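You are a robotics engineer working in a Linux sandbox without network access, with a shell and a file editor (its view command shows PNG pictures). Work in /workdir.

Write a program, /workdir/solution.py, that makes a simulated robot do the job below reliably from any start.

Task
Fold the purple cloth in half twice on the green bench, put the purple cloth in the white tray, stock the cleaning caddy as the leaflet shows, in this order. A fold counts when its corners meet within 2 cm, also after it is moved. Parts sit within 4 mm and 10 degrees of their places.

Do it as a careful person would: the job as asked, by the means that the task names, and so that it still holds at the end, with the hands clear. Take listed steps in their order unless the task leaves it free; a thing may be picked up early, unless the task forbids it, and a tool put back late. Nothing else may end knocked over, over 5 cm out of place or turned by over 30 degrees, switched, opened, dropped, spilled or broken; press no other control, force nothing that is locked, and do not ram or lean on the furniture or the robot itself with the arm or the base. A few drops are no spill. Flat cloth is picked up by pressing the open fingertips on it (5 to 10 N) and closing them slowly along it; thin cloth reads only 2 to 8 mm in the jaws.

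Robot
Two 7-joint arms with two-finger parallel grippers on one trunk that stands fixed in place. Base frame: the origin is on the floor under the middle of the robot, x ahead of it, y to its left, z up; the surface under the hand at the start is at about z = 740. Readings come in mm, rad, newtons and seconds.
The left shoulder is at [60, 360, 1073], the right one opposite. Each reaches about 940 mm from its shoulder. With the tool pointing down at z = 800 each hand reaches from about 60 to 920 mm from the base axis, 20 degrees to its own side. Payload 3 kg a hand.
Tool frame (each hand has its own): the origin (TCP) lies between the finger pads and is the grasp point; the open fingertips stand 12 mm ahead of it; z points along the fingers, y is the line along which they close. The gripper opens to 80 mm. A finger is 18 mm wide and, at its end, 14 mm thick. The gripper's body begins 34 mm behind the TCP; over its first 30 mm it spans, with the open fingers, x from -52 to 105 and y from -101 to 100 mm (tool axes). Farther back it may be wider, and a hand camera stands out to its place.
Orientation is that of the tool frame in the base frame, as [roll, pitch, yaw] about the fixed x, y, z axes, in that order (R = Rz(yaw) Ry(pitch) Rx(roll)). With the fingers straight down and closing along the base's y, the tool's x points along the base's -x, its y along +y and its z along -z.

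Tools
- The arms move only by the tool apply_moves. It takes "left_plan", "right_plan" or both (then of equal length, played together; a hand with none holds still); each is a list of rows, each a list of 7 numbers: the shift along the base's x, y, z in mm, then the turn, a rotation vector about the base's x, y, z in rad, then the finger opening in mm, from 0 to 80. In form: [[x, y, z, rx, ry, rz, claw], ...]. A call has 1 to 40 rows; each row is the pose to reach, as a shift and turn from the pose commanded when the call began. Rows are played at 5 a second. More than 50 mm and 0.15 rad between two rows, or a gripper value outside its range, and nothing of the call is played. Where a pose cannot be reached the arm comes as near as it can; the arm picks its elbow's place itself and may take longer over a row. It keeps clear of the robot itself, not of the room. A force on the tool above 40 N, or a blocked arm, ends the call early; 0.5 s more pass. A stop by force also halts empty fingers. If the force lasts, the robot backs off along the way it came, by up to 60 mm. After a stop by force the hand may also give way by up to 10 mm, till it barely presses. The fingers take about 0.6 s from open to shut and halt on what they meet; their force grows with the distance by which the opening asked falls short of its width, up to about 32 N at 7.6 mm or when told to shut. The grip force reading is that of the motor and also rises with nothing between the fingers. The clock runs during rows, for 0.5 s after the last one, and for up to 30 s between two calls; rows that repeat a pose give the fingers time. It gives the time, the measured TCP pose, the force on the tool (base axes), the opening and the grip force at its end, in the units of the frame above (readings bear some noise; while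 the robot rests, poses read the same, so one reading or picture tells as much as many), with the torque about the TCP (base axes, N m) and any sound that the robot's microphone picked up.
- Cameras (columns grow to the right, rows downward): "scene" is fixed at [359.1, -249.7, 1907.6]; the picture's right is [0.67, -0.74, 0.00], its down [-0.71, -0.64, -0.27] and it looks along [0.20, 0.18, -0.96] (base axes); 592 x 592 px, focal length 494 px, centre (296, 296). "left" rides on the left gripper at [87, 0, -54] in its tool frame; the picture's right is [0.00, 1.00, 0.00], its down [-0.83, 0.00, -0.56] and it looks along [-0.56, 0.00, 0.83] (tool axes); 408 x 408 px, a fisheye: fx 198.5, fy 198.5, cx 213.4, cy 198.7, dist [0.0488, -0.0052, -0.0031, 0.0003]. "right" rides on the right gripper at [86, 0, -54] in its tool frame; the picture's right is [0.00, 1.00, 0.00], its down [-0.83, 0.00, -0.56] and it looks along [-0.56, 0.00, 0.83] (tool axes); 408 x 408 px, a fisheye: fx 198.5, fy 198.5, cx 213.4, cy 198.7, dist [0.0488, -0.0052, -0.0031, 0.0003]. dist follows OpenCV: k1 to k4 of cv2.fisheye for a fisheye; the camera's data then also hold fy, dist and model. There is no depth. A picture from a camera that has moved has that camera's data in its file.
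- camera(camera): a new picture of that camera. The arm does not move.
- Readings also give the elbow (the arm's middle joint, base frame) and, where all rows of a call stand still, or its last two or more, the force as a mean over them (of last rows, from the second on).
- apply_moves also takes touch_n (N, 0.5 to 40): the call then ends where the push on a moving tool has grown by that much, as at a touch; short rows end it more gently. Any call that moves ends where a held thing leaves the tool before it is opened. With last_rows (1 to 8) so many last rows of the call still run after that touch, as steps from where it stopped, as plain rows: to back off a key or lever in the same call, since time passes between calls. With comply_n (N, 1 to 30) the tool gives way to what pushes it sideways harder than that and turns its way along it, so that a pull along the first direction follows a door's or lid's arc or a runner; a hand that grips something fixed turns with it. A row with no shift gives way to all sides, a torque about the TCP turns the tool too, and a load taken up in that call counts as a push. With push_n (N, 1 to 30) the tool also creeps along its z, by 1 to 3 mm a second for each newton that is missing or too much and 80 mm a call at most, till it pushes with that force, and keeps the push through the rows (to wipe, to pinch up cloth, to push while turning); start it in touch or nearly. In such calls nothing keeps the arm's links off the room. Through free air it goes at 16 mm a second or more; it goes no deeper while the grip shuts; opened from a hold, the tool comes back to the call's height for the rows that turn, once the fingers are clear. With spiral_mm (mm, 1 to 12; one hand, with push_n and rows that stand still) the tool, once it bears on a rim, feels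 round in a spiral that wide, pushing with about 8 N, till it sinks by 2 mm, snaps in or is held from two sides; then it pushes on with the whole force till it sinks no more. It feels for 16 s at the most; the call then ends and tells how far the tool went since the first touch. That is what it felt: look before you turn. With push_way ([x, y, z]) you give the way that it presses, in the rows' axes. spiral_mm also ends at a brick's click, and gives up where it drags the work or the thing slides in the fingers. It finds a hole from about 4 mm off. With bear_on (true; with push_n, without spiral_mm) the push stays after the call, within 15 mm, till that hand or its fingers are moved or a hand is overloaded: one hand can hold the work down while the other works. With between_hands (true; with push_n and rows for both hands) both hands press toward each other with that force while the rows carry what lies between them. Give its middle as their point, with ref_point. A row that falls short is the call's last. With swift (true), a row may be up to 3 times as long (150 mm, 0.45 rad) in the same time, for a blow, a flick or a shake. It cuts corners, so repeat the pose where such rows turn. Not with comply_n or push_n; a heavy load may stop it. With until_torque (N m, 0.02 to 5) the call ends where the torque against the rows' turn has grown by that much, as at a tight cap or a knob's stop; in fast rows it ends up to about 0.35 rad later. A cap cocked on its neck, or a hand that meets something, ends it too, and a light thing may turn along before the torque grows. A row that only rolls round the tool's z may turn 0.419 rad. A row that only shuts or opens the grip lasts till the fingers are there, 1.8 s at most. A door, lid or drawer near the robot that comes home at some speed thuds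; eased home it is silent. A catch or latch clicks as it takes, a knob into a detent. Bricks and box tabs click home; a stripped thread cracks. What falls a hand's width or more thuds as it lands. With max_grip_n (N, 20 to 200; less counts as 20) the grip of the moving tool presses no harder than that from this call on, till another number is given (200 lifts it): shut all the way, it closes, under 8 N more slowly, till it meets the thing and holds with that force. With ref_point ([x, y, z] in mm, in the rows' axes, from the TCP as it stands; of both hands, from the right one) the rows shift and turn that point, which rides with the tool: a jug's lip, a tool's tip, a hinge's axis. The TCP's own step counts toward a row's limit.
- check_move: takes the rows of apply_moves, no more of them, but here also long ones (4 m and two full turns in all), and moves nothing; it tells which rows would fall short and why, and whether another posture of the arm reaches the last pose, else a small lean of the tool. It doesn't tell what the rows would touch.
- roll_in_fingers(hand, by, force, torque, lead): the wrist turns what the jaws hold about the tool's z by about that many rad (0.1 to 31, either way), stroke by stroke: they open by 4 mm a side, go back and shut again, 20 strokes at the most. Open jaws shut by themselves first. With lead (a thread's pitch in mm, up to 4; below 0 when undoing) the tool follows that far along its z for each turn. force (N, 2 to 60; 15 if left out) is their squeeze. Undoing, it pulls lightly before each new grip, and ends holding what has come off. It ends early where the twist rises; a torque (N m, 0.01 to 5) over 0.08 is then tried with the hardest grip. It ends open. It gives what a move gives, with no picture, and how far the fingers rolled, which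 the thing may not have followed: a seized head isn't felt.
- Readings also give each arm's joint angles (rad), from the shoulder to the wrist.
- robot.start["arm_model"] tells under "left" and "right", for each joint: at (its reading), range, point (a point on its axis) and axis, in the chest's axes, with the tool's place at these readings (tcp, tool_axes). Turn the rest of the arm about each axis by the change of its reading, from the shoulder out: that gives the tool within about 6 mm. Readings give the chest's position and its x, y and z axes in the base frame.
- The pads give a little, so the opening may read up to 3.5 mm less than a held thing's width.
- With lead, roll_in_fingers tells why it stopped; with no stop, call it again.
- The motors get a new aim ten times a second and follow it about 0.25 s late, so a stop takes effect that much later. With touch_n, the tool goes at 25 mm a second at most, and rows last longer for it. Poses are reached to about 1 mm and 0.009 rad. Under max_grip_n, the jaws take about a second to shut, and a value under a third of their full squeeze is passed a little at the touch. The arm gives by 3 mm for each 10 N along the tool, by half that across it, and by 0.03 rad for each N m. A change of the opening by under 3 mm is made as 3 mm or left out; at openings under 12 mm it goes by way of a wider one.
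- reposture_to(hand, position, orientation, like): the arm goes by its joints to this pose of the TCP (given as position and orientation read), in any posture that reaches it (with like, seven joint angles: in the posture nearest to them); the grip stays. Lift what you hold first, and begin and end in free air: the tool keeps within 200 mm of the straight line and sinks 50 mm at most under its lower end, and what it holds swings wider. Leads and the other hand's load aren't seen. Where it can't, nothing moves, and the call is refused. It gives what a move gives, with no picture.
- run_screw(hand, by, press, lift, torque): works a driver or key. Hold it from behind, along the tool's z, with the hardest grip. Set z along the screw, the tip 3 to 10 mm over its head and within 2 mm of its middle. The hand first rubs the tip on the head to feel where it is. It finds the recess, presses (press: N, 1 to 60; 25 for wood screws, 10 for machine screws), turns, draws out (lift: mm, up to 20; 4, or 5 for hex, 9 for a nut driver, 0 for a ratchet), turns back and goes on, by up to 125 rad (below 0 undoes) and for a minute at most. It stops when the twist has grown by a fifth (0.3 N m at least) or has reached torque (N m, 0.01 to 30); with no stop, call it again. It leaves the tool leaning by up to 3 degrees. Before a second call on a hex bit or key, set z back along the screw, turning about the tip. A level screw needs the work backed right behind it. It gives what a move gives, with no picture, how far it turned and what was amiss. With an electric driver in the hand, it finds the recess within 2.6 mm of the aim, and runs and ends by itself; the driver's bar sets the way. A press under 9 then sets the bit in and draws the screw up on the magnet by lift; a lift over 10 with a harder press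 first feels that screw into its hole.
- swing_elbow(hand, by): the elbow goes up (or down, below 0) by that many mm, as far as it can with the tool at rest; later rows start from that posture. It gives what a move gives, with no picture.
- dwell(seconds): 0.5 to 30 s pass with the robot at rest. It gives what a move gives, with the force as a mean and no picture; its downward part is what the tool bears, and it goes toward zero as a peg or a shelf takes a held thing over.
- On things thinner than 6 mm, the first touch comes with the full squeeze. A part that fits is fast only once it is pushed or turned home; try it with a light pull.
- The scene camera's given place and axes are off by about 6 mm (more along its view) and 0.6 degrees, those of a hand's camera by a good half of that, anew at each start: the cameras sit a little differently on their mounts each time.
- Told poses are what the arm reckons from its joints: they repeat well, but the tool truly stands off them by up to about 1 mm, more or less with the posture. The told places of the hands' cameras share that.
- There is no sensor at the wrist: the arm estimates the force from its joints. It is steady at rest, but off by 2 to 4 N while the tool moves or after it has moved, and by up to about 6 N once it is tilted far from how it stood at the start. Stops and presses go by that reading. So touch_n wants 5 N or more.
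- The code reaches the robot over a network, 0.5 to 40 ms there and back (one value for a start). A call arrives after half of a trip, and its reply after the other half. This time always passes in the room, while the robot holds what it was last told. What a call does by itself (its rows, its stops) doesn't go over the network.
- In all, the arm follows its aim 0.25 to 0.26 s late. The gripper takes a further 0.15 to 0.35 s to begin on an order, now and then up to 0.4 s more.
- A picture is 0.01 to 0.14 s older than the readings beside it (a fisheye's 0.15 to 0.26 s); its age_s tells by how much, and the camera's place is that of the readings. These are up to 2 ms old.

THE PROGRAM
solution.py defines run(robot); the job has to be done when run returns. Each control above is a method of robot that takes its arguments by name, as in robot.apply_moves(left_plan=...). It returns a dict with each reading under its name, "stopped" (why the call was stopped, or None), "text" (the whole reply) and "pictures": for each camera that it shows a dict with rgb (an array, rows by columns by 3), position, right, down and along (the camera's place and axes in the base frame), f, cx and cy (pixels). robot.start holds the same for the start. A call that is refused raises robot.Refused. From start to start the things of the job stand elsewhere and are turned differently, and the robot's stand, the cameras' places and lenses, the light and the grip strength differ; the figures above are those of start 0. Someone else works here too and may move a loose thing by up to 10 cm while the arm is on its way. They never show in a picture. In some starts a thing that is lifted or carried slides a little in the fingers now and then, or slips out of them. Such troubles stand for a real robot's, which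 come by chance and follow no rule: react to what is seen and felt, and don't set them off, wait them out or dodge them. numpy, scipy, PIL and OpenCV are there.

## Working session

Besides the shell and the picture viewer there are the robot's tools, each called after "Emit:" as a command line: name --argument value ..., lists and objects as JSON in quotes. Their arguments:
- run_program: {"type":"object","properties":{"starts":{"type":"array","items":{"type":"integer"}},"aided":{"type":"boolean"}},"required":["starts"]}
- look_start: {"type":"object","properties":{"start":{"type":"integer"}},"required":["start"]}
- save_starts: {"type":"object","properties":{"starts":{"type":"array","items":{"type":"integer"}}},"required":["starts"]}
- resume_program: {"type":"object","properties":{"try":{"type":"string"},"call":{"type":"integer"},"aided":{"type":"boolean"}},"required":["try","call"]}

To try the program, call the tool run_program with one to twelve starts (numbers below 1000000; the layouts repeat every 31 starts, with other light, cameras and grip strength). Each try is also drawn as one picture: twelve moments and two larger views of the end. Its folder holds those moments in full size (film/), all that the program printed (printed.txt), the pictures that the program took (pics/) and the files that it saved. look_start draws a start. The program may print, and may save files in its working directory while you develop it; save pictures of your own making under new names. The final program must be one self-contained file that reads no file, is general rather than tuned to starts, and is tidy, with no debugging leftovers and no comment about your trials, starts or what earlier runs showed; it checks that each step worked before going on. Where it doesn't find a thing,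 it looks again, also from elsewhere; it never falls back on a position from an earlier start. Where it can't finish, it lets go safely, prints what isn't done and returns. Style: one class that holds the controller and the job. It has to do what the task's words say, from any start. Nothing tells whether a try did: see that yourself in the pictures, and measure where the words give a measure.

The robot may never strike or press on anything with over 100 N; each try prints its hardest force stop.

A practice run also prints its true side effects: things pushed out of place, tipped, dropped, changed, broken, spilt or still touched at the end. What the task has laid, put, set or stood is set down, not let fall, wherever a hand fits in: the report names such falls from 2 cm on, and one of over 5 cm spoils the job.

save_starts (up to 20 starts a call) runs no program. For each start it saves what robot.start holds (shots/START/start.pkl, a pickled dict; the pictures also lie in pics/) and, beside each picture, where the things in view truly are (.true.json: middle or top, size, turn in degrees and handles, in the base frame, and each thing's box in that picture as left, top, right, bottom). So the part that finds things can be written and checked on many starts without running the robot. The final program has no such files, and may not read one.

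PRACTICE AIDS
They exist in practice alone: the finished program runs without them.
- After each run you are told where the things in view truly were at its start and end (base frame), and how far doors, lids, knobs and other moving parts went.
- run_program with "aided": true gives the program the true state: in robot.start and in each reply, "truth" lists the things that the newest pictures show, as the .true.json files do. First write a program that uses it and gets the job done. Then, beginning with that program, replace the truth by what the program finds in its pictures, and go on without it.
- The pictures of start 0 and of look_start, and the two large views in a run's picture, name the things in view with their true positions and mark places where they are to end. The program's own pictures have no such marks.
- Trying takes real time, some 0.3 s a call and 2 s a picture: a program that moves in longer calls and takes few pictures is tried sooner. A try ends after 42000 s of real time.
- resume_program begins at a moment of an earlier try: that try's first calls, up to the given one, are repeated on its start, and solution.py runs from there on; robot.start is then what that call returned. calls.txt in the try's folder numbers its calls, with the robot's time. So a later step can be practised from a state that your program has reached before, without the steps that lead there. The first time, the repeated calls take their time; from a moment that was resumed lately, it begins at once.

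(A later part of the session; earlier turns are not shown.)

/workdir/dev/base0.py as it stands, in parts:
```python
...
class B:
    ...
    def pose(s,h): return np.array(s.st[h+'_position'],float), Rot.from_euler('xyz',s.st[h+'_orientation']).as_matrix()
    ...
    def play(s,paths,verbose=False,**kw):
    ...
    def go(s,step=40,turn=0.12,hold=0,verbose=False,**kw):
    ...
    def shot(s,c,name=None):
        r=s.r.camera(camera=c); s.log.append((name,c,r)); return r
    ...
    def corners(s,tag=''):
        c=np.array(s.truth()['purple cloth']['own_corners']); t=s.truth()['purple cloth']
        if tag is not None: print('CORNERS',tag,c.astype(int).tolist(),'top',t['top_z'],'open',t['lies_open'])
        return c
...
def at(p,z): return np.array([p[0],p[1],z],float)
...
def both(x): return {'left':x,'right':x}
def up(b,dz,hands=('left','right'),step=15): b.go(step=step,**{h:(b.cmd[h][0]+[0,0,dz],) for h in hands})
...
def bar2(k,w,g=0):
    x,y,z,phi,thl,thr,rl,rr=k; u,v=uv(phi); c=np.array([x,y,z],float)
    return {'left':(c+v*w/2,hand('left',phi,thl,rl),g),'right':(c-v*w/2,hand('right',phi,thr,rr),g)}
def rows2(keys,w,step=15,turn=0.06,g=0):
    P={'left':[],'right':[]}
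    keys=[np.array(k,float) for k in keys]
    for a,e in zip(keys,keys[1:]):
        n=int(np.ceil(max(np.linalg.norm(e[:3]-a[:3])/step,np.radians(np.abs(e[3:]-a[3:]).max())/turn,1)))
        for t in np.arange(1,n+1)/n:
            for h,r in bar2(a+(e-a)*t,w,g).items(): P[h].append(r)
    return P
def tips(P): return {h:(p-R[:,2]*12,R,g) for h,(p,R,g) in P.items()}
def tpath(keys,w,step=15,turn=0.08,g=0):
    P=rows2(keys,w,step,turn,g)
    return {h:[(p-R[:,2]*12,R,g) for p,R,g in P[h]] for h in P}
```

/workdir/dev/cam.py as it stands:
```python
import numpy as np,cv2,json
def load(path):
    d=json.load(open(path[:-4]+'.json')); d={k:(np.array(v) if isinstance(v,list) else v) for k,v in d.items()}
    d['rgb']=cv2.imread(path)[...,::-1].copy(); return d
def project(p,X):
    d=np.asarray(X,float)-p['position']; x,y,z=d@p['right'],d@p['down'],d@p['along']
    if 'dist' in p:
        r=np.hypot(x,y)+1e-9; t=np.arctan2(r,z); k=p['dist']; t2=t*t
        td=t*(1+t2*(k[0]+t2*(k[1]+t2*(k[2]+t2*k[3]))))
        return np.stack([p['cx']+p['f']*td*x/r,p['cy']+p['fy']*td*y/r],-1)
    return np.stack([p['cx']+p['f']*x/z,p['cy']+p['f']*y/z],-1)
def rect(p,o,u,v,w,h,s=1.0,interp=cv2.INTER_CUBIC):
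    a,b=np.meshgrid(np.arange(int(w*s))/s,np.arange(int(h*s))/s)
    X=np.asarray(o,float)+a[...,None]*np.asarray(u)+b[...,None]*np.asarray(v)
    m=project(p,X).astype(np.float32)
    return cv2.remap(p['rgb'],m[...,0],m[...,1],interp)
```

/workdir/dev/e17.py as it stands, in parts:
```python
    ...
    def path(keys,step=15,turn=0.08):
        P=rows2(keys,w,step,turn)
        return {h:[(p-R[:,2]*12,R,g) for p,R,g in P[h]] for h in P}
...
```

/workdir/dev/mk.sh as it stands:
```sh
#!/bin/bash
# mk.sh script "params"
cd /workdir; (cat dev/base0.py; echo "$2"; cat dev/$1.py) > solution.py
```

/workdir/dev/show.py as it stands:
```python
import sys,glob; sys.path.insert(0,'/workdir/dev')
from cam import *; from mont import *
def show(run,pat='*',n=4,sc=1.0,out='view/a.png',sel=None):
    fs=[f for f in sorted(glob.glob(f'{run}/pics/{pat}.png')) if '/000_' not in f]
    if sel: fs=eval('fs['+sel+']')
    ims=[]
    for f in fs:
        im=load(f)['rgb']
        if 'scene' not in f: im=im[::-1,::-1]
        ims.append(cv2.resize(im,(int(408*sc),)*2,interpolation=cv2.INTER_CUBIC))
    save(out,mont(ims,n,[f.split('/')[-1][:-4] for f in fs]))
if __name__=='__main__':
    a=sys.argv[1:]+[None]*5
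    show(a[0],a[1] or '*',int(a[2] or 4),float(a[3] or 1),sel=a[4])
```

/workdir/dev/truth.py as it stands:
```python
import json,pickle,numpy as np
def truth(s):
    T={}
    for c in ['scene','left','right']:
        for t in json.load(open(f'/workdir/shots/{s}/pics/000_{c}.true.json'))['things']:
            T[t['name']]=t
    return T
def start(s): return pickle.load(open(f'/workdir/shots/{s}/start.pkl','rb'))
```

View /workdir/runs/024_start0/film.png

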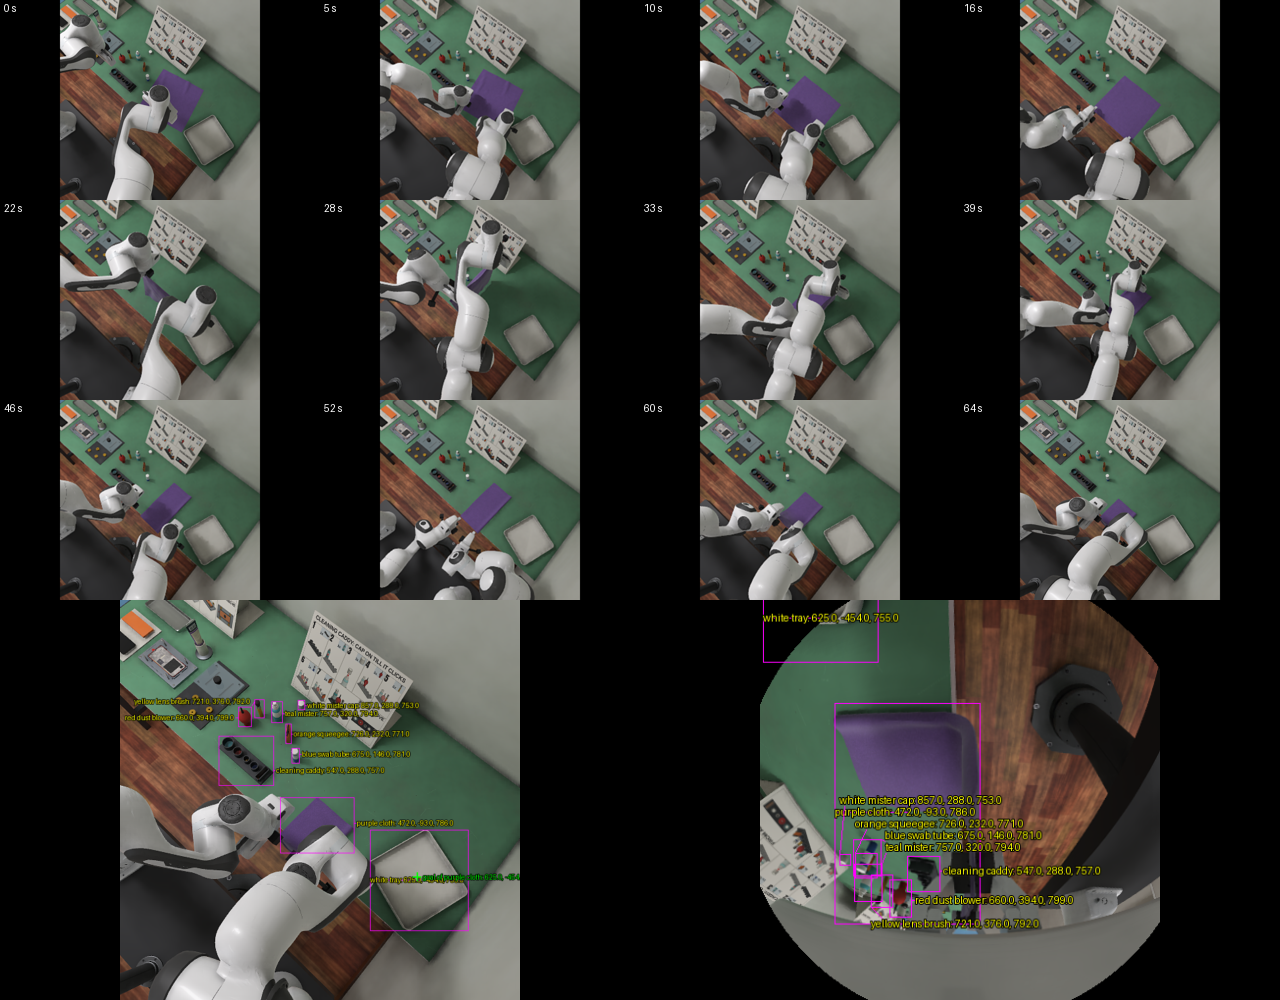

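```bash
cd /workdir; cat > dev/kin.py <<'EOF'
import sys; sys.path.insert(0,'/workdir/dev')
import numpy as np
from scipy.spatial.transform import Rotation as Rot
from scipy.optimize import least_squares
from truth import start
class Arm:
    def __init__(s,st,h):
        m=st['arm_model'][h]; s.at=np.array(m['at']); s.range=np.array(m['range']); s.pt=np.array(m['point']); s.ax=np.array(m['axis'])
        s.tcp=np.array(m['tcp']); s.R=np.array(m['tool_axes']).T; s.o=np.array(st['chest position']); s.C=np.array(st['chest axes']).T
    def fk(s,q):
        R=s.C.copy(); t=s.o.copy(); P=[]
        for p,a,d in zip(s.pt,s.ax,q-s.at):
            P.append(R@p+t); Q=Rot.from_rotvec(a/np.linalg.norm(a)*d).as_matrix(); t=t+R@(p-Q@p); R=R@Q
        return R@s.tcp+t,R@s.R,np.array(P)
    def ik(s,p,R,q0,w=0.02):
        def f(q):
            a,B,_=s.fk(q); return np.r_[(a-p)/100,Rot.from_matrix(B@R.T).as_rotvec()*2,w*(q-q0)]
        r=least_squares(f,np.clip(q0,s.range[:,0]+.03,s.range[:,1]-.03),bounds=(s.range[:,0]+.02,s.range[:,1]-.02))
        return r.x,np.linalg.norm(r.fun[:6])*100
if __name__=='__main__':
    np.set_printoptions(precision=2,suppress=True,linewidth=150)
    st=start(0)
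    for h in ('left','right'):
        a=Arm(st,h); print(h); print(np.c_[a.at,a.range,a.pt,a.ax]); print(a.fk(a.at)[:2])
    for i in range(0,31,4):
        s=start(i); print(i,s['chest position'],np.array(s['chest axes'])[0],s['left_position'],s['right_position'],s['right_orientation'])
EOF
python3 dev/kin.py
```

```text
left
[[  0.04  -2.86   2.86  60.   360.     0.     0.     0.    -1.  ]
 [ -0.27  -1.73   1.73  60.   360.     0.     0.04   1.     0.  ]
 [  0.07  -2.86   2.86 -25.4  363.5  304.2    0.27  -0.01  -0.96]
 [  2.34   0.1    3.04  53.5  354.4  326.5    0.11   0.99   0.02]
 [  0.02  -2.86   2.86 428.2  315.8  215.2   -0.87   0.09   0.48]
 [  1.07  -0.58   3.12 428.2  315.8  215.2    0.1    1.     0.  ]
 [  0.1   -3.65   2.08 515.8  307.2  108.2    0.    -0.     1.  ]]
(array([ 515.86,  306.9 , 1081.1 ]), array([[-1.,  0., -0.],
       [ 0.,  1.,  0.],
       [ 0.,  0., -1.]]))
right
[[   0.4    -2.86    2.86   60.   -360.      0.      0.      0.      1.  ]
 [  -0.11   -1.73    1.73   60.   -360.      0.     -0.39    0.92    0.  ]
 [   0.1    -2.86    2.86   26.9  -373.9   314.     -0.1    -0.04    0.99]
 [   2.25    0.1     3.04   99.1  -335.    323.3    -0.47    0.88   -0.01]
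 [   0.01   -2.86    2.86  424.8  -161.8   188.6     0.75    0.4    -0.53]
 [   1.01   -0.58    3.12  424.8  -161.8   188.6    -0.47    0.88    0.  ]
 [   0.49   -3.65    2.08  502.6  -120.7    81.6    -0.      0.     -1.  ]]
(array([ 502.58, -121.  , 1054.5 ]), array([[-1.,  0., -0.],
       [ 0.,  1.,  0.],
       [ 0.,  0., -1.]]))
0 [0.0, -0.2, 1072.9] [ 1. -0.  0.] [515.7, 307.2, 1081.2] [502.6, -121.0, 1054.5] [3.142, 0.0, 3.141]
4 [0.0, -0.1, 1072.7] [ 1. -0.  0.] [515.9, 827.7, 1012.1] [498.5, -212.4, 1024.5] [-3.141, 0.0, -3.138]
8 [-0.0, -0.0, 1073.2] [1. 0. 0.] [506.4, 375.0, 997.3] [663.2, -147.7, 1062.6] [-3.141, 0.002, -3.14]
12 [0.1, -0.0, 1073.0] [1. 0. 0.] [563.4, 327.2, 1009.4] [606.8, -140.9, 990.0] [-3.141, 0.0, -3.141]
16 [0.1, 0.1, 1073.0] [ 1. -0.  0.] [533.2, 341.4, 1049.5] [519.5, -99.5, 1001.4] [-3.142, 0.0, -3.141]
20 [-0.0, 0.1, 1072.9] [1. 0. 0.] [466.1, 402.0, 1031.6] [564.6, -129.0, 1057.8] [3.141, 0.0, -3.142]
24 [0.1, -0.1, 1073.1] [ 1. -0.  0.] [594.7, 365.6, 1046.2] [527.3, -188.2, 1024.8] [-3.142, 0.0, -3.142]
28 [-0.1, 0.0, 1072.9] [ 1. -0.  0.] [603.0, 295.5, 1057.2] [514.5, -183.9, 982.3] [-3.142, 0.0, 3.142]
```

```bash
cd /workdir; cat > dev/e20.py <<'EOF'
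def run(robot):
    b=B(robot); XE=452; g=50
    def rep(t):
        print(t,*[(np.round(b.st[h+'_joint angles'],2).tolist(),np.round(b.st[h+'_elbow']).astype(int).tolist()) for h in ('left','right')])
    Z=60
    for yc,w,r in ((-100,307,0),(-180,307,0),(30,307,0),(-90,134,-5)):
        b.go(**tips(bar2([480,yc,880,0,0,0,0,0],w,g))); rep('top %d %d'%(yc,w))
        for th in (25,45,60):
            b.go(**tips(bar2([XE-10,yc,742+Z,0,th,th,r,r],w,g))); rep(' th%d'%th)
        b.go(**tips(bar2([415,yc,880,0,30,30,r,r],w,g))); rep(' up30')
        b.go(**tips(bar2([430,yc,900,0,0,0,r,r],w,g))); rep(' up0')
EOF
dev/mk.sh e20 "QUIET=True"
```

```text
(no output)
```

Emit:
run_program --starts '[0]' --aided true

```text
start 0: the program ran to its end; ended at 46 s after 24 calls; force stops 0; side effects: none; picture: runs/025_start0/film.png
truly, at the start (base frame, mm): purple cloth middle [683.0, -84.0, 741.0], its own corners [[472.0, 55.0, 741.0], [542.0, -293.0, 741.0], [891.0, -219.0, 741.0], [823.0, 120.0, 741.0]], 100% lying open; green bench top [797.0, 283.0, 740.0], turned -90.0 degrees; tray top [625.0, -454.0, 744.0], turned -109.0 degrees; teal mister middle [757.0, 320.0, 794.0], turned -142.0 degrees; red dust blower middle [660.0, 394.0, 799.0], turned 12.0 degrees; yellow lens brush middle [721.0, 376.0, 792.0], turned -72.0 degrees; blue swab tube middle [675.0, 146.0, 781.0], turned 41.0 degrees; orange squeegee middle [726.0, 232.0, 771.0], turned -53.0 degrees; white mister cap middle [857.0, 288.0, 753.0], turned 81.0 degrees; cleaning caddy middle [547.0, 288.0, 757.0], turned -90.0 degrees; brass thumb nut middle [599.0, 538.0, 753.0], turned -90.0 degrees; brass thumb nut middle [547.0, 578.0, 753.0], turned -90.0 degrees
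truly, at the end (base frame, mm): purple cloth middle [683.0, -84.0, 741.0], its own corners [[472.0, 55.0, 741.0], [542.0, -293.0, 741.0], [891.0, -219.0, 741.0], [823.0, 120.0, 741.0]], 100% lying open; green bench top [797.0, 283.0, 740.0], turned -90.0 degrees; tray top [625.0, -454.0, 744.0], turned -109.0 degrees; teal mister middle [757.0, 320.0, 794.0], turned -142.0 degrees; red dust blower middle [660.0, 394.0, 799.0], turned 12.0 degrees; yellow lens brush middle [721.0, 376.0, 792.0], turned -72.0 degrees; blue swab tube middle [675.0, 146.0, 781.0], turned 41.0 degrees; orange squeegee middle [726.0, 232.0, 771.0], turned -53.0 degrees; white mister cap middle [857.0, 288.0, 753.0], turned 81.0 degrees; cleaning caddy middle [547.0, 288.0, 757.0], turned -90.0 degrees; white tray middle [625.0, -454.0, 755.0], turned -109.0 degrees
42, 1.15], [115, 140, 1308]) ([-1.13, -1.27, 2.06, 2.84, 2.85, 0.75, -2.97], [-6, -45, 1130])
 up30 ([1.19, 0.18, -0.35, 2.44, -0.6, 0.36, -0.18], [136, 247, 1370]) ([-0.93, -1.04, 1.57, 2.97, 2.0, 0.72, -2.66], [-35, -92, 1234])
 up0 ([0.9, 0.25, -0.13, 2.16, 0.2, 0.87, -0.94], [166, 244, 1359]) ([-1.2, -0.93, 1.39, 2.71, 1.14, 1.07, -2.29], [46, -102, 1273])
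top 30 307 ([0.69, 0.11, -0.3, 2.42, 0.14, 0.78, -1.3], [163, 308, 1379]) ([-1.16, -1.01, 1.65, 2.36, 1.2, 1.12, -1.84], [26, -79, 1236])
 th25 ([1.04, 0.26, -0.6, 2.78, -0.28, -0.09, -0.82], [174, 258, 1361]) ([-0.94, -1.16, 1.95, 2.56, 1.86, 0.61, -2.02], [-57, -72, 1172])
 th45 ([0.06, 0.22, 0.34, 2.61, -2.32, 0.39, 1.07], [204, 324, 1364]) ([-0.78, -1.4, 2.08, 2.54, 2.33, 0.4, -2.11], [-115, -84, 1086])
 th60 ([0.11, 0.22, 0.4, 2.72, -2.47, 0.74, 1.31], [200, 312, 1364]) ([-0.78, -1.47, 2.14, 2.44, 2.76, 0.18, -2.43], [-117, -86, 1060])
 up30 ([0.12, -0.13, 0.23, 2.87, -0.89, 0.11, -0.34], [95, 337, 1397]) ([-0.82, -0.49, 1.81, 2.75, 1.22, 0.05, -1.7], [5, -184, 1343])
 up0 ([0.49, -0.06, -0.07, 2.57, 0.09, 0.79, -1.22], [118, 335, 1393]) ([-0.94, -0.52, 1.55, 2.52, 0.77, 0.84, -1.56], [34, -185, 1348])
      ['left hand out of reach, approached as far as the arm can: row 6 (row 6: the arm would meet the other arm; shor']
top -90 134 ([2.74, -0.84, -1.93, 2.01, -0.77, 1.09, -0.36], [325, 387, 1262]) ([-1.28, -0.51, 1.77, 2.44, 0.77, 0.79, -1.67], [89, -175, 1341])
      ['left hand out of reach, approached as far as the arm can: row 3 (row 3: the arm would meet the other arm; shor']
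 th25 ([2.78, -0.74, -2.01, 2.19, -1.04, 0.8, -0.14], [309, 376, 1283]) ([-2.24, -0.13, 2.74, 2.69, 0.04, 0.15, -1.11], [158, -288, 1376])
      ['right hand out of reach, approached as far as the arm can: row 5 (row 5: joint 6 at its end (1 is at the shoul']
 th45 ([2.86, -0.8, -2.04, 2.36, -2.04, 0.98, 0.69], [323, 360, 1266]) ([-1.71, -0.51, 2.35, 2.84, 0.0, -0.56, -0.81], [147, -166, 1321])
      ['right hand out of reach, approached as far as the arm can: row 1 (row 1: joint 6 at its end (1 is at the shoul']
 th60 ([2.86, -0.85, -2.02, 2.38, -2.14, 1.1, 0.74], [331, 362, 1255]) ([-1.65, -0.54, 2.28, 2.84, -0.06, -0.56, -0.73], [138, -157, 1316])
 up30 ([2.6, -0.85, -1.71, 2.44, -1.76, 1.04, 0.45], [312, 417, 1272]) ([-0.88, -0.17, 1.65, 2.95, 0.48, -0.3, -1.27], [85, -262, 1383])
 up0 ([2.54, -1.06, -1.66, 2.23, -1.2, 1.12, -0.04], [337, 450, 1220]) ([-0.6, -0.21, 1.13, 2.66, 0.5, 0.59, -1.46], [75, -280, 1389])
```

```bash
cd /workdir; cat runs/025_start0/printed.txt | sed 's/, / /g' | head -12
```

```text
top -100 307 ([0.34 0.21 0.28 2.33 -0.1 0.61 -0.87] [187 290 1366]) ([0.35 -0.0 -0.1 2.62 0.0 0.53 -1.32] [139 -340 1389])
 th25 ([0.96 0.35 -0.35 2.44 -1.42 0.14 0.48] [188 228 1343]) ([1.37 0.6 -1.15 2.85 -0.76 -0.56 -0.4] [175 -173 1315])
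      ['right hand out of reach approached as far as the arm can: row 2 (row 2: joint 6 at its end (1 is at the shoul']
 th45 ([1.09 0.36 -0.39 2.42 -1.94 0.33 1.06] [172 212 1342]) ([1.03 0.4 -0.64 2.93 -0.0 -0.57 -1.07] [197 -226 1337])
      ['right hand out of reach approached as far as the arm can: row 1 (row 1: joint 6 at its end (1 is at the shoul']
 th60 ([1.11 0.36 -0.38 2.43 -1.98 0.39 1.12] [169 210 1342]) ([1.04 0.4 -0.64 2.93 0.0 -0.57 -1.08] [196 -227 1339])
 up30 ([1.09 0.05 -0.4 2.6 -1.33 0.31 0.38] [132 293 1384]) ([1.58 -0.05 -0.92 3.0 0.96 -0.43 -1.91] [125 -324 1391])
 up0 ([0.99 0.07 -0.3 2.46 0.03 0.62 -0.91] [135 290 1383]) ([-0.75 -0.38 1.12 2.74 0.57 0.65 -1.7] [49 -248 1380])
top -180 307 ([1.02 0.33 -0.27 2.14 0.14 0.68 -0.92] [173 220 1346]) ([-1.13 -0.1 1.22 2.66 0.19 0.52 -1.64] [128 -322 1390])
 th25 ([1.56 0.54 -0.7 2.4 -0.3 0.06 -0.3] [117 144 1311]) ([-1.44 -0.76 1.93 2.74 2.19 0.5 -3.0] [105 -113 1281])
 th45 ([1.51 0.53 -0.65 2.28 -1.69 0.34 1.05] [123 146 1311]) ([-1.25 -1.07 2.0 2.82 2.85 0.69 -3.21] [39 -58 1196])
      ['right hand out of reach approached as far as the arm can: row 1 (row 1: joint 5 at its end (1 is at the shoul']
```

```bash
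cd /workdir; cat >> dev/kin.py <<'EOF'
def chain(s,q):
    R=s.C.copy(); t=s.o.copy(); P=[];A=[]
    for p,a,d in zip(s.pt,s.ax,q-s.at):
        a=a/np.linalg.norm(a); P.append(R@p+t); A.append(R@a); Q=Rot.from_rotvec(a*d).as_matrix(); t=t+R@(p-Q@p); R=R@Q
    return R@s.tcp+t,R@s.R,np.array(P),np.array(A)
def track(s,q,path):
    Q=[]
    for p,R,*_ in path:
        for it in range(6):
            a,B,P,A=chain(s,q); e=np.r_[(p-a)/1000,Rot.from_matrix(R@B.T).as_rotvec()*0.3]
            J=np.r_[np.cross(A,(a-P)/1000).T,A.T*0.3]
            q=q+J.T@np.linalg.solve(J@J.T+1e-5*np.eye(6),e)
            if np.linalg.norm(e)<1e-3: break
        Q.append(q)
    return np.array(Q)
EOF
cat > /tmp/t3.py <<'EOF'
import sys; sys.path.insert(0,'/workdir/dev')
from kin import *; from base0 import *
np.set_printoptions(precision=2,suppress=True,linewidth=170)
st=start(0); A={h:Arm(st,h) for h in ('left','right')}
def seg(h,keys):
    return [(p-R[:,2]*12,R) for p,R,g in rows2([[x,y,z,0,th,th,r,r] for x,y,z,th,r in keys],0,15,0.05)[h]]
q=np.array([0.34,0.21,0.28,2.33,-0.1,0.61,-0.87])
for k in ([(480,53,880,0,0),(442,53,802,25,0)],[(442,53,802,25,0),(442,53,802,45,0)],[(442,53,802,45,0),(442,53,802,60,0)],[(442,53,802,60,0),(415,53,880,30,0)],[(415,53,880,30,0),(430,53,900,0,0)]):
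    q=track(A['left'],q,seg('left',k))[-1]; print(q)
for y in (-340,-250,-160,-20):
  for r,rm in ((0,0),(15,15),(25,25),(15,35),(25,40),(-25,-25)):
    K=[(480,y,900,0,rm),(440,y,830,30,rm),(432,y,790,60,r),(432,y,745,60,r),(446,y,742,60,r),(446,y,800,55,r),(470,y,900,30,r),(520,y,1000,0,r)]
    P=seg('right',K); q0,_=A['right'].ik(*P[0],np.array([np.arctan2(y+360,400),0,0,2.5,0,0.6,-1.3]))
    Q=track(A['right'],q0,P); n=len(seg('right',K[:5]))
    print(y,r,rm,'grasp',Q[n-1],'end',Q[-1],'q6min %.2f q4max %.2f q5 %.2f'%(Q[:,5].min(),Q[:,3].max(),np.abs(Q[:,4]).max()))
EOF
python3 /tmp/t3.py | tail -29
```

```text
[ 0.91  0.35 -0.3   2.43 -1.44  0.16  0.48]
[ 1.06  0.35 -0.3   2.45 -2.02  0.49  1.18]
[ 1.15  0.39 -0.26  2.5  -2.1   0.82  1.37]
[ 1.03  0.05 -0.34  2.59 -1.33  0.32  0.37]
[ 0.95  0.06 -0.26  2.46  0.03  0.62 -0.9 ]
-340 0 0 grasp [-0.56  1.28  0.44  2.66 -0.12 -1.69 -2.16] end [-3.82  0.24  3.85  2.44  0.2   0.9  -1.68] q6min -1.73 q4max 3.00 q5 1.10
-340 15 15 grasp [ 0.02  0.49  0.2   2.79 -2.63  1.23  1.4 ] end [ 0.14 -0.16 -0.01  2.42 -0.32  0.95 -1.24] q6min 0.23 q4max 2.90 q5 2.63
-340 25 25 grasp [ 0.16  0.51  0.17  2.74 -2.34  1.23  1.35] end [ 0.17 -0.13  0.02  2.39 -0.5   1.03 -1.08] q6min 0.48 q4max 2.85 q5 2.34
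-340 15 35 grasp [ 0.17  0.48  0.09  2.79 -2.61  1.19  1.45] end [ 0.26 -0.16 -0.13  2.42 -0.35  0.95 -1.22] q6min 0.25 q4max 2.90 q5 2.61
-340 25 40 grasp [ 0.27  0.51  0.09  2.74 -2.32  1.2   1.38] end [ 0.28 -0.13 -0.08  2.39 -0.52  1.04 -1.07] q6min 0.50 q4max 2.85 q5 2.32
-340 -25 -25 grasp [ 0.    0.51 -0.18  2.77  2.49  1.26 -4.48] end [-0.04 -0.15 -0.06  2.42  0.52  0.98 -1.99] q6min 0.41 q4max 2.89 q5 2.49
-250 0 0 grasp [ 0.17  0.48  0.21  2.77 -2.75  1.17  1.51] end [ 0.43 -0.15 -0.19  2.4  -0.04  0.89 -1.31] q6min 0.03 q4max 2.87 q5 2.75
-250 15 15 grasp [ 0.4   0.5   0.14  2.69 -2.31  1.15  1.41] end [ 0.41 -0.1  -0.09  2.34 -0.3   1.01 -1.07] q6min 0.36 q4max 2.80 q5 2.31
-250 25 25 grasp [ 0.53  0.53  0.1   2.63 -2.03  1.15  1.32] end [ 0.43 -0.05 -0.05  2.29 -0.45  1.12 -0.94] q6min 0.59 q4max 2.74 q5 2.03
-250 15 35 grasp [ 0.55  0.5   0.02  2.69 -2.29  1.1   1.45] end [ 0.55 -0.1  -0.23  2.34 -0.32  1.01 -1.06] q6min 0.41 q4max 2.80 q5 2.29
-250 25 40 grasp [ 0.64  0.53 -0.    2.62 -2.01  1.1   1.34] end [ 0.55 -0.05 -0.17  2.29 -0.46  1.12 -0.94] q6min 0.64 q4max 2.73 q5 2.01
-250 -25 -25 grasp [ 0.32  0.5  -0.14  2.78  2.83  1.26 -4.45] end [ 0.21 -0.15 -0.11  2.44  0.55  0.88 -1.83] q6min 0.26 q4max 2.89 q5 2.84
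-160 0 0 grasp [ 0.72  0.5  -0.02  2.62 -2.44  1.03  1.57] end [ 0.76 -0.07 -0.35  2.31 -0.03  0.9  -1.14] q6min 0.11 q4max 2.73 q5 2.44
-160 15 15 grasp [ 0.8   0.54 -0.02  2.54 -2.03  1.03  1.36] end [ 0.66  0.   -0.17  2.21 -0.26  1.07 -0.94] q6min 0.46 q4max 2.65 q5 2.03
-160 25 25 grasp [ 0.89  0.58 -0.06  2.47 -1.76  1.05  1.23] end [ 0.68  0.07 -0.14  2.14 -0.39  1.2  -0.84] q6min 0.68 q4max 2.58 q5 1.76
-160 15 35 grasp [ 0.92  0.54 -0.12  2.53 -2.01  0.98  1.38] end [ 0.79  0.   -0.3   2.21 -0.26  1.07 -0.94] q6min 0.53 q4max 2.64 q5 2.01
-160 25 40 grasp [ 0.99  0.58 -0.15  2.46 -1.73  1.    1.24] end [ 0.79  0.07 -0.25  2.14 -0.38  1.2  -0.84] q6min 0.74 q4max 2.58 q5 1.73
-160 -25 -25 grasp [ 0.64  0.51 -0.13  2.71  3.14  1.18 -4.4 ] end [ 0.42 -0.11 -0.12  2.41  0.58  0.79 -1.67] q6min 0.14 q4max 2.81 q5 3.16
-20 0 0 grasp [ 1.54  0.73 -0.58  2.3  -2.    0.63  1.55] end [ 1.11  0.15 -0.49  2.06  0.09  0.95 -0.99] q6min 0.16 q4max 2.46 q5 2.00
-20 15 15 grasp [ 1.38  0.7  -0.38  2.24 -1.57  0.8   1.16] end [ 0.96  0.24 -0.28  1.9  -0.15  1.18 -0.82] q6min 0.56 q4max 2.36 q5 1.57
-20 25 25 grasp [ 1.39  0.74 -0.36  2.16 -1.3   0.9   0.97] end [ 0.97  0.32 -0.25  1.79 -0.25  1.34 -0.76] q6min 0.78 q4max 2.28 q5 1.30
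-20 15 35 grasp [ 1.42  0.71 -0.42  2.24 -1.55  0.78  1.16] end [ 1.    0.24 -0.32  1.9  -0.14  1.18 -0.83] q6min 0.62 q4max 2.36 q5 1.55
-20 25 40 grasp [ 1.44  0.76 -0.41  2.16 -1.27  0.87  0.96] end [ 1.02  0.32 -0.31  1.79 -0.24  1.34 -0.77] q6min 0.82 q4max 2.27 q5 1.27
-20 -25 -25 grasp [ 1.47  0.7  -0.54  2.43  3.53  0.87 -4.16] end [ 0.03  0.06  0.54  2.24  0.55  0.68 -1.41] q6min -0.10 q4max 2.52 q5 3.55
```

```bash
cd /workdir; cat > /tmp/t4.py <<'EOF'
import sys; sys.path.insert(0,'/workdir/dev')
from kin import *; from base0 import *
np.set_printoptions(precision=2,suppress=True,linewidth=190)
st=start(0); A={h:Arm(st,h) for h in ('left','right')}
def seg(h,keys):
    return [(p-R[:,2]*12,R) for p,R,g in rows2([[x,y,z,0,th,th,r,r] for x,y,z,th,r in keys],0,15,0.05)[h]]
def ike(a,p,R,ey,q0):
    def f(q):
        t,B,P=a.fk(q); return np.r_[(t-p)/100,Rot.from_matrix(B@R.T).as_rotvec()*2,(P[3,1]-ey)/300,0.01*(q-q0)]
    return least_squares(f,q0,bounds=(a.range[:,0]+.02,a.range[:,1]-.02)).x
a=A['right']
for y in (-200,-160,-120,-20,20):
  for ey in (-300,-380,-440,-480):
    r=-4
    K=[(480,y,900,0,r),(440,y,830,30,r),(432,y,790,60,r),(432,y,745,60,r),(446,y,742,60,r),(437,y,800,55,r),(415,y,880,45,r),(355,y,900,40,r),(430,y,900,15,r),(500,y,845,-10,r),(595,y,752,-15,r)]
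    P=seg('right',K); q0=ike(a,*P[0],ey,np.array([-0.5,0.4,1.0,2.5,0,0.6,-1.3]))
    Q=track(a,q0,P); n=len(seg('right',K[:5])); E=np.array([a.fk(q)[2][3] for q in Q])
    print(y,ey,'q0',q0,'end',Q[-1],'q6min %.2f q4max %.2f q5 %.2f'%(Q[:,5].min(),Q[:,3].max(),np.abs(Q[:,4]).max()),'elb y',E[:,1].min().round(),E[:,1].max().round())
EOF
python3 /tmp/t4.py
```

```text
-200 -300 q0 [-0.95 -0.11  1.34  2.61  0.32  0.5  -1.46] end [-2.7  -1.34  2.62  0.88  3.8  -1.3  -4.75] q6min -1.32 q4max 3.14 q5 3.80 elb y -337.0 -74.0
-200 -380 q0 [-1.42  0.15  1.74  2.62 -0.2   0.49 -1.08] end [-2.69 -1.34  2.61  0.89  3.82 -1.31 -4.75] q6min -1.31 q4max 3.14 q5 3.82 elb y -380.0 -63.0
-200 -440 q0 [-1.32  0.34  1.6   2.6  -0.56  0.56 -0.83] end [-2.57 -1.42  2.3   0.92 -2.15 -1.39  1.42] q6min -1.39 q4max 2.85 q5 2.80 elb y -440.0 -177.0
-200 -480 q0 [-1.3   0.48  1.57  2.57 -0.76  0.64 -0.69] end [-2.62 -1.39  2.42  0.91 -2.27 -1.35  1.46] q6min -1.35 q4max 2.85 q5 2.86 elb y -480.0 -198.0
-160 -300 q0 [-1.26 -0.08  1.72  2.57  0.25  0.5  -1.32] end [-2.78 -1.42  2.94  0.63  3.49 -1.35 -4.52] q6min -1.35 q4max 3.03 q5 3.49 elb y -300.0 -73.0
-160 -380 q0 [-1.09  0.19  1.48  2.57 -0.29  0.5  -0.94] end [-2.54 -1.54  2.15  0.74 -1.98 -1.48  1.52] q6min -1.48 q4max 2.85 q5 2.67 elb y -380.0 -130.0
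-160 -440 q0 [-1.13  0.39  1.49  2.54 -0.64  0.59 -0.69] end [-2.55 -1.52  2.21  0.73 -2.04 -1.46  1.54] q6min -1.46 q4max 2.81 q5 2.71 elb y -440.0 -145.0
-160 -480 q0 [-1.14  0.55  1.5   2.52 -0.84  0.69 -0.55] end [-2.58 -1.5   2.3   0.72 -2.14 -1.44  1.56] q6min -1.44 q4max 2.80 q5 2.75 elb y -480.0 -163.0
-120 -300 q0 [ 1.05  0.06 -0.52  2.51  0.14  0.5  -1.17] end [ 3.11 -0.77 -2.71  1.85 -0.2   0.81 -1.08] q6min -0.76 q4max 3.08 q5 0.55 elb y -339.0 -43.0
-120 -380 q0 [-0.84  0.25  1.31  2.5  -0.39  0.53 -0.78] end [ 0.26  0.71  0.13  1.85  0.1   0.8  -1.27] q6min 0.04 q4max 2.83 q5 2.56 elb y -380.0 -282.0
-120 -440 q0 [-0.96  0.47  1.41  2.47 -0.74  0.65 -0.54] end [-2.37 -1.56  1.99  0.93 -1.79 -1.51  1.47] q6min -1.51 q4max 2.79 q5 2.61 elb y -440.0 -110.0
-120 -480 q0 [-0.99  0.64  1.45  2.45 -0.93  0.77 -0.42] end [-2.5  -1.61  2.02  0.63 -1.84 -1.54  1.62] q6min -1.54 q4max 2.73 q5 2.65 elb y -480.0 -129.0
-20 -300 q0 [ 0.13  0.22  0.54  2.32 -0.17  0.55 -0.78] end [ 0.42  0.81  0.12  1.66  0.13  0.87 -1.15] q6min 0.22 q4max 2.66 q5 2.23 elb y -307.0 -175.0
-20 -380 q0 [-0.5   0.5   1.17  2.28 -0.7   0.69 -0.41] end [-0.02  0.95  0.63  1.65 -0.42  0.92 -0.83] q6min 0.29 q4max 2.66 q5 2.35 elb y -380.0 -249.0
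-20 -440 q0 [-0.65  0.8   1.36  2.24 -1.04  0.91 -0.22] end [-0.28  1.2   0.99  1.61 -0.85  1.09 -0.61] q6min 0.53 q4max 2.67 q5 2.44 elb y -440.0 -296.0
-20 -480 q0 [-0.7   1.1   1.48  2.22 -1.27  1.15 -0.12] end [-0.39  1.42  1.21  1.58 -1.13  1.27 -0.51] q6min 1.00 q4max 2.69 q5 2.54 elb y -484.0 -343.0
20 -300 q0 [ 0.05  0.32  0.68  2.22 -0.32  0.6  -0.62] end [ 0.31  0.9   0.31  1.56 -0.06  0.9  -0.99] q6min 0.31 q4max 2.57 q5 2.16 elb y -300.0 -170.0
20 -380 q0 [-0.43  0.65  1.19  2.17 -0.85  0.8  -0.27] end [-0.07  1.11  0.81  1.53 -0.63  1.02 -0.68] q6min 0.43 q4max 2.57 q5 2.30 elb y -380.0 -238.0
20 -440 q0 [-0.56  1.05  1.42  2.13 -1.22  1.11 -0.1 ] end [-0.26  1.4   1.17  1.49 -1.07  1.25 -0.51] q6min 0.97 q4max 2.58 q5 2.44 elb y -440.0 -298.0
20 -480 q0 [-0.59  1.49  1.61  2.13 -1.53  1.49 -0.03] end [-0.34  1.72  1.48  1.47 -1.45  1.52 -0.44] q6min 1.40 q4max 2.61 q5 2.67 elb y -474.0 -371.0
```

```bash
cd /workdir; cat > /tmp/t5.py <<'EOF'
exec(open('/tmp/t4.py').read().split("a=A['right']")[0])
def test(h,K,like,n=5):
    a=A[h]; P=seg(h,K); q0,_=a.ik(*P[0],np.array(like,float))
    Q=track(a,q0,P); n=len(seg(h,K[:n])); E=np.array([a.fk(q)[2][3] for q in Q])
    print(h[0],K[0][1],K[3][4],'q0',q0,'end',Q[-1],'q6min %.2f q2 %.2f q4 %.2f q5 %.2f q7 %.2f'%(Q[:,5].min(),np.abs(Q[:,1]).max(),Q[:,3].max(),np.abs(Q[:,4]).max(),Q[:,6].max()),'elb y',E[:,1].min().round(),E[:,1].max().round(),'z',E[:,2].min().round())
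def second(y,r,rm): return [(470,y,900,0,rm),(440,y,830,30,rm),(432,y,790,60,r),(432,y,745,60,r),(446,y,742,60,r),(437,y,800,55,r),(415,y,880,45,r),(355,y,900,40,rm),(430,y,900,15,rm),(500,y,845,-10,r),(595,y,752,-15,r)]
def first(y,r,rm): return [(470,y,900,0,rm),(440,y,830,30,rm),(432,y,790,60,r),(432,y,745,60,r),(446,y,742,60,r),(450,y,800,55,r),(480,y,920,30,rm),(520,y,1000,5,rm),(580,y,1105,0,r)]
for y in (-70,-10):
    for like in ([-0.65,1.1,1.45,2.2,-1.3,1.1,-0.2],[-0.6,1.35,1.55,2.2,-1.5,1.3,-0.1]):
        test('left',second(y,-15,-20),like)
for y in (-205,-145):
    for like in ([0.6,0.1,0,2.5,-0.4,0.8,-1.0],[-0.6,0.4,1.2,2.4,-0.9,0.9,-0.5]):
        test('right',second(y,15,20),like)
for y in (-15,100,212):
    test('left',first(y,0,0),[-0.65,1.1,1.45,2.2,-1.3,1.1,-0.2])
for y in (-325,-210,-95):
    test('right',first(y,15,28),[0.6,0.1,0,2.5,-0.4,0.8,-1.0])
EOF
python3 /tmp/t5.py
```

```text
l -70 -15 q0 [-0.57  1.21  1.42  2.16 -1.38  0.9  -0.04] end [-0.27  1.54  1.26  1.46 -1.14  1.14 -0.5 ] q6min 0.79 q2 1.54 q4 2.56 q5 2.68 q7 0.91 elb y 320.0 455.0 z 1057.0
l -70 -15 q0 [-0.6   1.47  1.52  2.15 -1.56  1.13 -0.02] end [-0.31  1.73  1.44  1.45 -1.36  1.3  -0.45] q6min 1.04 q2 1.73 q4 2.59 q5 2.81 q7 0.74 elb y 364.0 476.0 z 1014.0
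l -10 -15 q0 [-0.76  1.2   1.45  2.29 -1.38  0.89 -0.1 ] end [-0.44  1.52  1.26  1.61 -1.16  1.14 -0.51] q6min 0.77 q2 1.52 q4 2.72 q5 2.81 q7 0.88 elb y 384.0 514.0 z 1063.0
l -10 -15 q0 [-0.78  1.47  1.53  2.28 -1.54  1.13 -0.08] end [-0.48  1.72  1.43  1.6  -1.38  1.31 -0.47] q6min 1.03 q2 1.72 q4 2.75 q5 2.93 q7 0.69 elb y 432.0 536.0 z 1013.0
r -205 15 q0 [ 0.54  0.03 -0.07  2.51 -0.48  0.79 -0.73] end [ 0.52  0.71 -0.2   1.87 -0.04  0.91 -1.23] q6min 0.52 q2 0.71 q4 2.97 q5 2.15 q7 1.43 elb y -377.0 -213.0 z 1261.0
r -205 15 q0 [-0.99  0.28  1.46  2.48 -0.79  0.94 -0.51] end [-0.04  0.75  0.39  1.85 -0.53  1.   -0.92] q6min 0.31 q2 0.75 q4 3.01 q5 2.35 q7 1.15 elb y -396.0 -252.0 z 1253.0
r -145 15 q0 [ 0.61  0.1  -0.03  2.4  -0.42  0.85 -0.67] end [ 0.58  0.75 -0.17  1.77 -0.02  0.97 -1.16] q6min 0.59 q2 0.75 q4 2.83 q5 1.98 q7 1.36 elb y -346.0 -183.0 z 1248.0
r -145 15 q0 [-0.65  0.33  1.24  2.37 -0.76  1.   -0.43] end [-0.03  0.84  0.51  1.74 -0.59  1.09 -0.82] q6min 0.56 q2 0.84 q4 2.86 q5 2.18 q7 1.16 elb y -374.0 -282.0 z 1231.0
l -15 0 q0 [-0.54  1.05  1.44  2.13 -1.23  1.2  -0.07] end [-0.41  0.9   1.56  1.54 -0.9   1.58 -0.44] q6min 1.04 q2 1.05 q4 2.42 q5 2.36 q7 0.99 elb y 291.0 434.0 z 1203.0
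l 100 0 q0 [-0.93  1.05  1.54  2.37 -1.26  1.17 -0.19] end [-0.81  0.88  1.72  1.8  -0.87  1.54 -0.54] q6min 0.97 q2 1.05 q4 2.70 q5 2.62 q7 0.97 elb y 402.0 530.0 z 1207.0
l 212 0 q0 [-1.3   1.1   1.62  2.53 -1.3   1.2  -0.37] end [-1.13  0.92  1.83  1.94 -0.88  1.54 -0.68] q6min 0.96 q2 1.10 q4 2.90 q5 3.04 q7 0.74 elb y 541.0 611.0 z 1176.0
r -325 15 q0 [ 0.41 -0.04 -0.17  2.61 -0.72  0.79 -0.75] end [ 0.47 -0.09 -0.3   2.05 -0.3   1.24 -1.29] q6min 0.55 q2 0.48 q4 2.88 q5 2.53 q7 1.53 elb y -368.0 -274.0 z 1315.0
r -210 15 q0 [ 0.57  0.07 -0.07  2.46 -0.57  0.91 -0.63] end [ 0.61  0.01 -0.24  1.93 -0.25  1.3  -1.12] q6min 0.67 q2 0.51 q4 2.73 q5 2.16 q7 1.44 elb y -335.0 -211.0 z 1308.0
r -95 15 q0 [ 0.72  0.23 -0.01  2.21 -0.46  1.05 -0.55] end [ 0.71  0.17 -0.18  1.72 -0.2   1.39 -0.99] q6min 0.76 q2 0.59 q4 2.51 q5 1.84 q7 1.29 elb y -284.0 -156.0 z 1290.0
```

```bash
cd /workdir; cat >> dev/base0.py <<'EOF'
def repost(b,h,t,like):
    b.st=b.r.reposture_to(hand=h,position=[float(x) for x in t[0]],orientation=[float(x) for x in Rot.from_matrix(t[1]).as_euler('xyz')],like=list(like))
    b.cmd[h]=(np.array(t[0],float),t[1]); print('repost',h,np.round(b.pose(h)[0]-t[0],1),np.round(b.st[h+'_joint angles'],2),b.st['stopped'])
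def joints(b,t=''): print('Q',t,*[np.round(b.st[h+'_joint angles'],2).tolist() for h in ('left','right')])
EOF
cat > dev/e19.py <<'EOF'
def run(robot):
    b=B(robot); XE=452; b.gap=both(30)
    a1,b1,b0,a0=b.corners()
    ye=(a0[1]+a1[1])/2; w=176-2*SIDE; yc=ye-88; g=56; rl,rr=-13,15
    b.go(left=(b.cmd['left'][0]+[0,30,60],),right=(b.cmd['right'][0]+[0,-30,80],))
    b.play(tpath([[610,-20,890,90,-20,-5,0,0],[540,-60,900,45,0,0,0,0],[500,yc,900,0,0,0,0,0]],300,30,0.12,g))
    T=tips(bar2([470,yc,900,0,0,0,rl-5,rr+5],w,g))
    repost(b,'left',T['left'],[-0.6,0.95,1.4,2.2,-1.15,0.9,-0.2]); repost(b,'right',T['right'],[0.6,0.1,0,2.5,-0.4,0.8,-0.7])
    K=[[470,yc,900,0,0,0,rl-5,rr+5],[440,yc,830,0,30,30,rl-5,rr+5],[430,yc,790,0,TH,TH,rl,rr],[430,yc,745,0,TH,TH,rl,rr],[XE-CL,yc,742,0,TH,TH,rl,rr]]
    b.play(tpath(K,w,20,0.1,g)); joints(b)
    b.go(hold=2,**tips(bar2(K[-1],w,0))); b.corners()
    K=[K[-1],[XE-15,yc,800,0,55,55,rl,rr],[415,yc,880,0,45,45,rl,rr],[352,yc,900,0,40,40,rl-5,rr+5]]
    b.play(tpath(K,w,12)); b.corners(); joints(b)
    K=[K[-1],[430,yc,900,0,15,15,rl-5,rr+5]]; b.play(tpath(K,w,12)); a1,b1,b0,a0=b.corners(); b.shot('left'); b.shot('right'); joints(b)
    e=(b0+b1)/2-[0,88,0]; U=np.array([1.,0,0]); ph=0
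    K=[K[-1],[*at(e-U*110,850),ph,-5,-5,rl,rr],[*at(e-U*55,792),ph,-15,-15,rl,rr],[*at(e-U*(DEP+6),760),ph,-18,-18,rl,rr],[*at(e-U*DEP,754),ph,-18,-18,rl,rr]]
    b.play(tpath(K,w,10)); b.corners(); b.shot('left'); b.shot('right'); joints(b)
    b.go(hold=2,left=(b.cmd['left'][0]+[0,0,5],None,30),right=(b.cmd['right'][0]+[0,0,5],None,30)); b.corners()
    up(b,60); b.corners(); b.shot('left'); b.shot('right')
EOF
dev/mk.sh e19 "QUIET=True;OV=22;SIDE=22;TH=60;CL=7;DEP=15"
```

```text
(no output)
```

Emit:
resume_program --try "023_start0" --call 24 --aided true

```text
start 0: the program ran to its end; ended at 71 s after 17 calls; force stops 0; side effects: none; picture: runs/026_start0/film.png
truly, at the start (base frame, mm): purple cloth middle [683.0, -84.0, 741.0], its own corners [[472.0, 55.0, 741.0], [542.0, -293.0, 741.0], [891.0, -219.0, 741.0], [823.0, 120.0, 741.0]], 100% lying open; green bench top [797.0, 283.0, 740.0], turned -90.0 degrees; tray top [625.0, -454.0, 744.0], turned -109.0 degrees; teal mister middle [757.0, 320.0, 794.0], turned -142.0 degrees; red dust blower middle [660.0, 394.0, 799.0], turned 12.0 degrees; yellow lens brush middle [721.0, 376.0, 792.0], turned -72.0 degrees; blue swab tube middle [675.0, 146.0, 781.0], turned 41.0 degrees; orange squeegee middle [726.0, 232.0, 771.0], turned -53.0 degrees; white mister cap middle [857.0, 288.0, 753.0], turned 81.0 degrees; cleaning caddy middle [547.0, 288.0, 757.0], turned -90.0 degrees; brass thumb nut middle [599.0, 538.0, 753.0], turned -90.0 degrees; brass thumb nut middle [547.0, 578.0, 753.0], turned -90.0 degrees
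truly, at the end (base frame, mm): purple cloth middle [531.0, -101.0, 744.0], its own corners [[609.0, -14.0, 747.0], [610.0, -13.0, 743.0], [608.0, -6.0, 741.0], [608.0, -11.0, 749.0]], 26% lying open; green bench top [797.0, 283.0, 740.0], turned -90.0 degrees; tray top [625.0, -454.0, 744.0], turned -109.0 degrees; teal mister middle [757.0, 320.0, 794.0], turned -142.0 degrees; red dust blower middle [660.0, 394.0, 799.0], turned 12.0 degrees; yellow lens brush middle [721.0, 376.0, 792.0], turned -72.0 degrees; orange squeegee middle [726.0, 232.0, 771.0], turned -53.0 degrees; white mister cap middle [857.0, 288.0, 753.0], turned 81.0 degrees; white tray middle [625.0, -454.0, 755.0], turned -109.0 degrees; cleaning caddy middle [547.0, 288.0, 757.0], turned -90.0 degrees; leaflet middle [994.0, 174.0, 873.0], turned -90.0 degrees
CORNERS  [[435, -4, 741], [790, -20, 743], [789, -14, 741], [436, 1, 740]] top 754.0 open 0.51
repost left [0.1 0.1 0.4] [-0.66  0.98  1.37  2.24 -1.1   0.76 -0.2 ] None
repost right [-0.2  0.2 -0.6] [ 0.66  0.1  -0.1   2.38 -0.37  0.89 -0.74] None
Q  [-0.05, 0.94, 0.85, 2.39, -2.62, 1.31, 1.05] [0.89, 0.54, -0.09, 2.53, -2.0, 0.99, 1.37]
CORNERS  [[438, -4, 748], [790, -21, 743], [789, -14, 741], [439, 1, 746]] top 756.0 open 0.51
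CORNERS  [[348, -3, 906], [609, -16, 743], [609, -10, 741], [348, 2, 904]] top 915.0 open 0.38
Q  [-0.66, 0.56, 1.56, 2.64, -2.04, 0.78, 0.84] [0.9, -0.22, -0.03, 2.86, -1.23, 0.81, 0.46]
CORNERS  [[428, -4, 907], [610, -16, 743], [609, -10, 741], [428, 1, 905]] top 918.0 open 0.28
Q  [-0.68, 0.77, 1.37, 2.41, -1.47, 0.58, 0.16] [0.84, -0.06, -0.22, 2.61, -0.72, 0.72, -0.33]
CORNERS  [[597, -16, 762], [610, -13, 743], [609, -6, 741], [596, -11, 762]] top 771.0 open 0.26
Q  [-0.28, 1.39, 1.13, 1.51, -0.92, 1.11, -0.58] [0.56, 0.75, -0.2, 1.77, 0.01, 1.01, -1.23]
CORNERS  [[607, -15, 754], [610, -13, 743], [608, -6, 741], [605, -12, 758]] top 778.0 open 0.26
CORNERS  [[609, -14, 747], [610, -13, 743], [608, -6, 741], [608, -11, 749]] top 768.0 open 0.26
```

```bash
cd /workdir; python3 dev/show.py runs/026_start0 '*' 3 0.9 -6:; tail -1 runs/026_start0/calls.txt
```

```text
41 71.3 s camera
```

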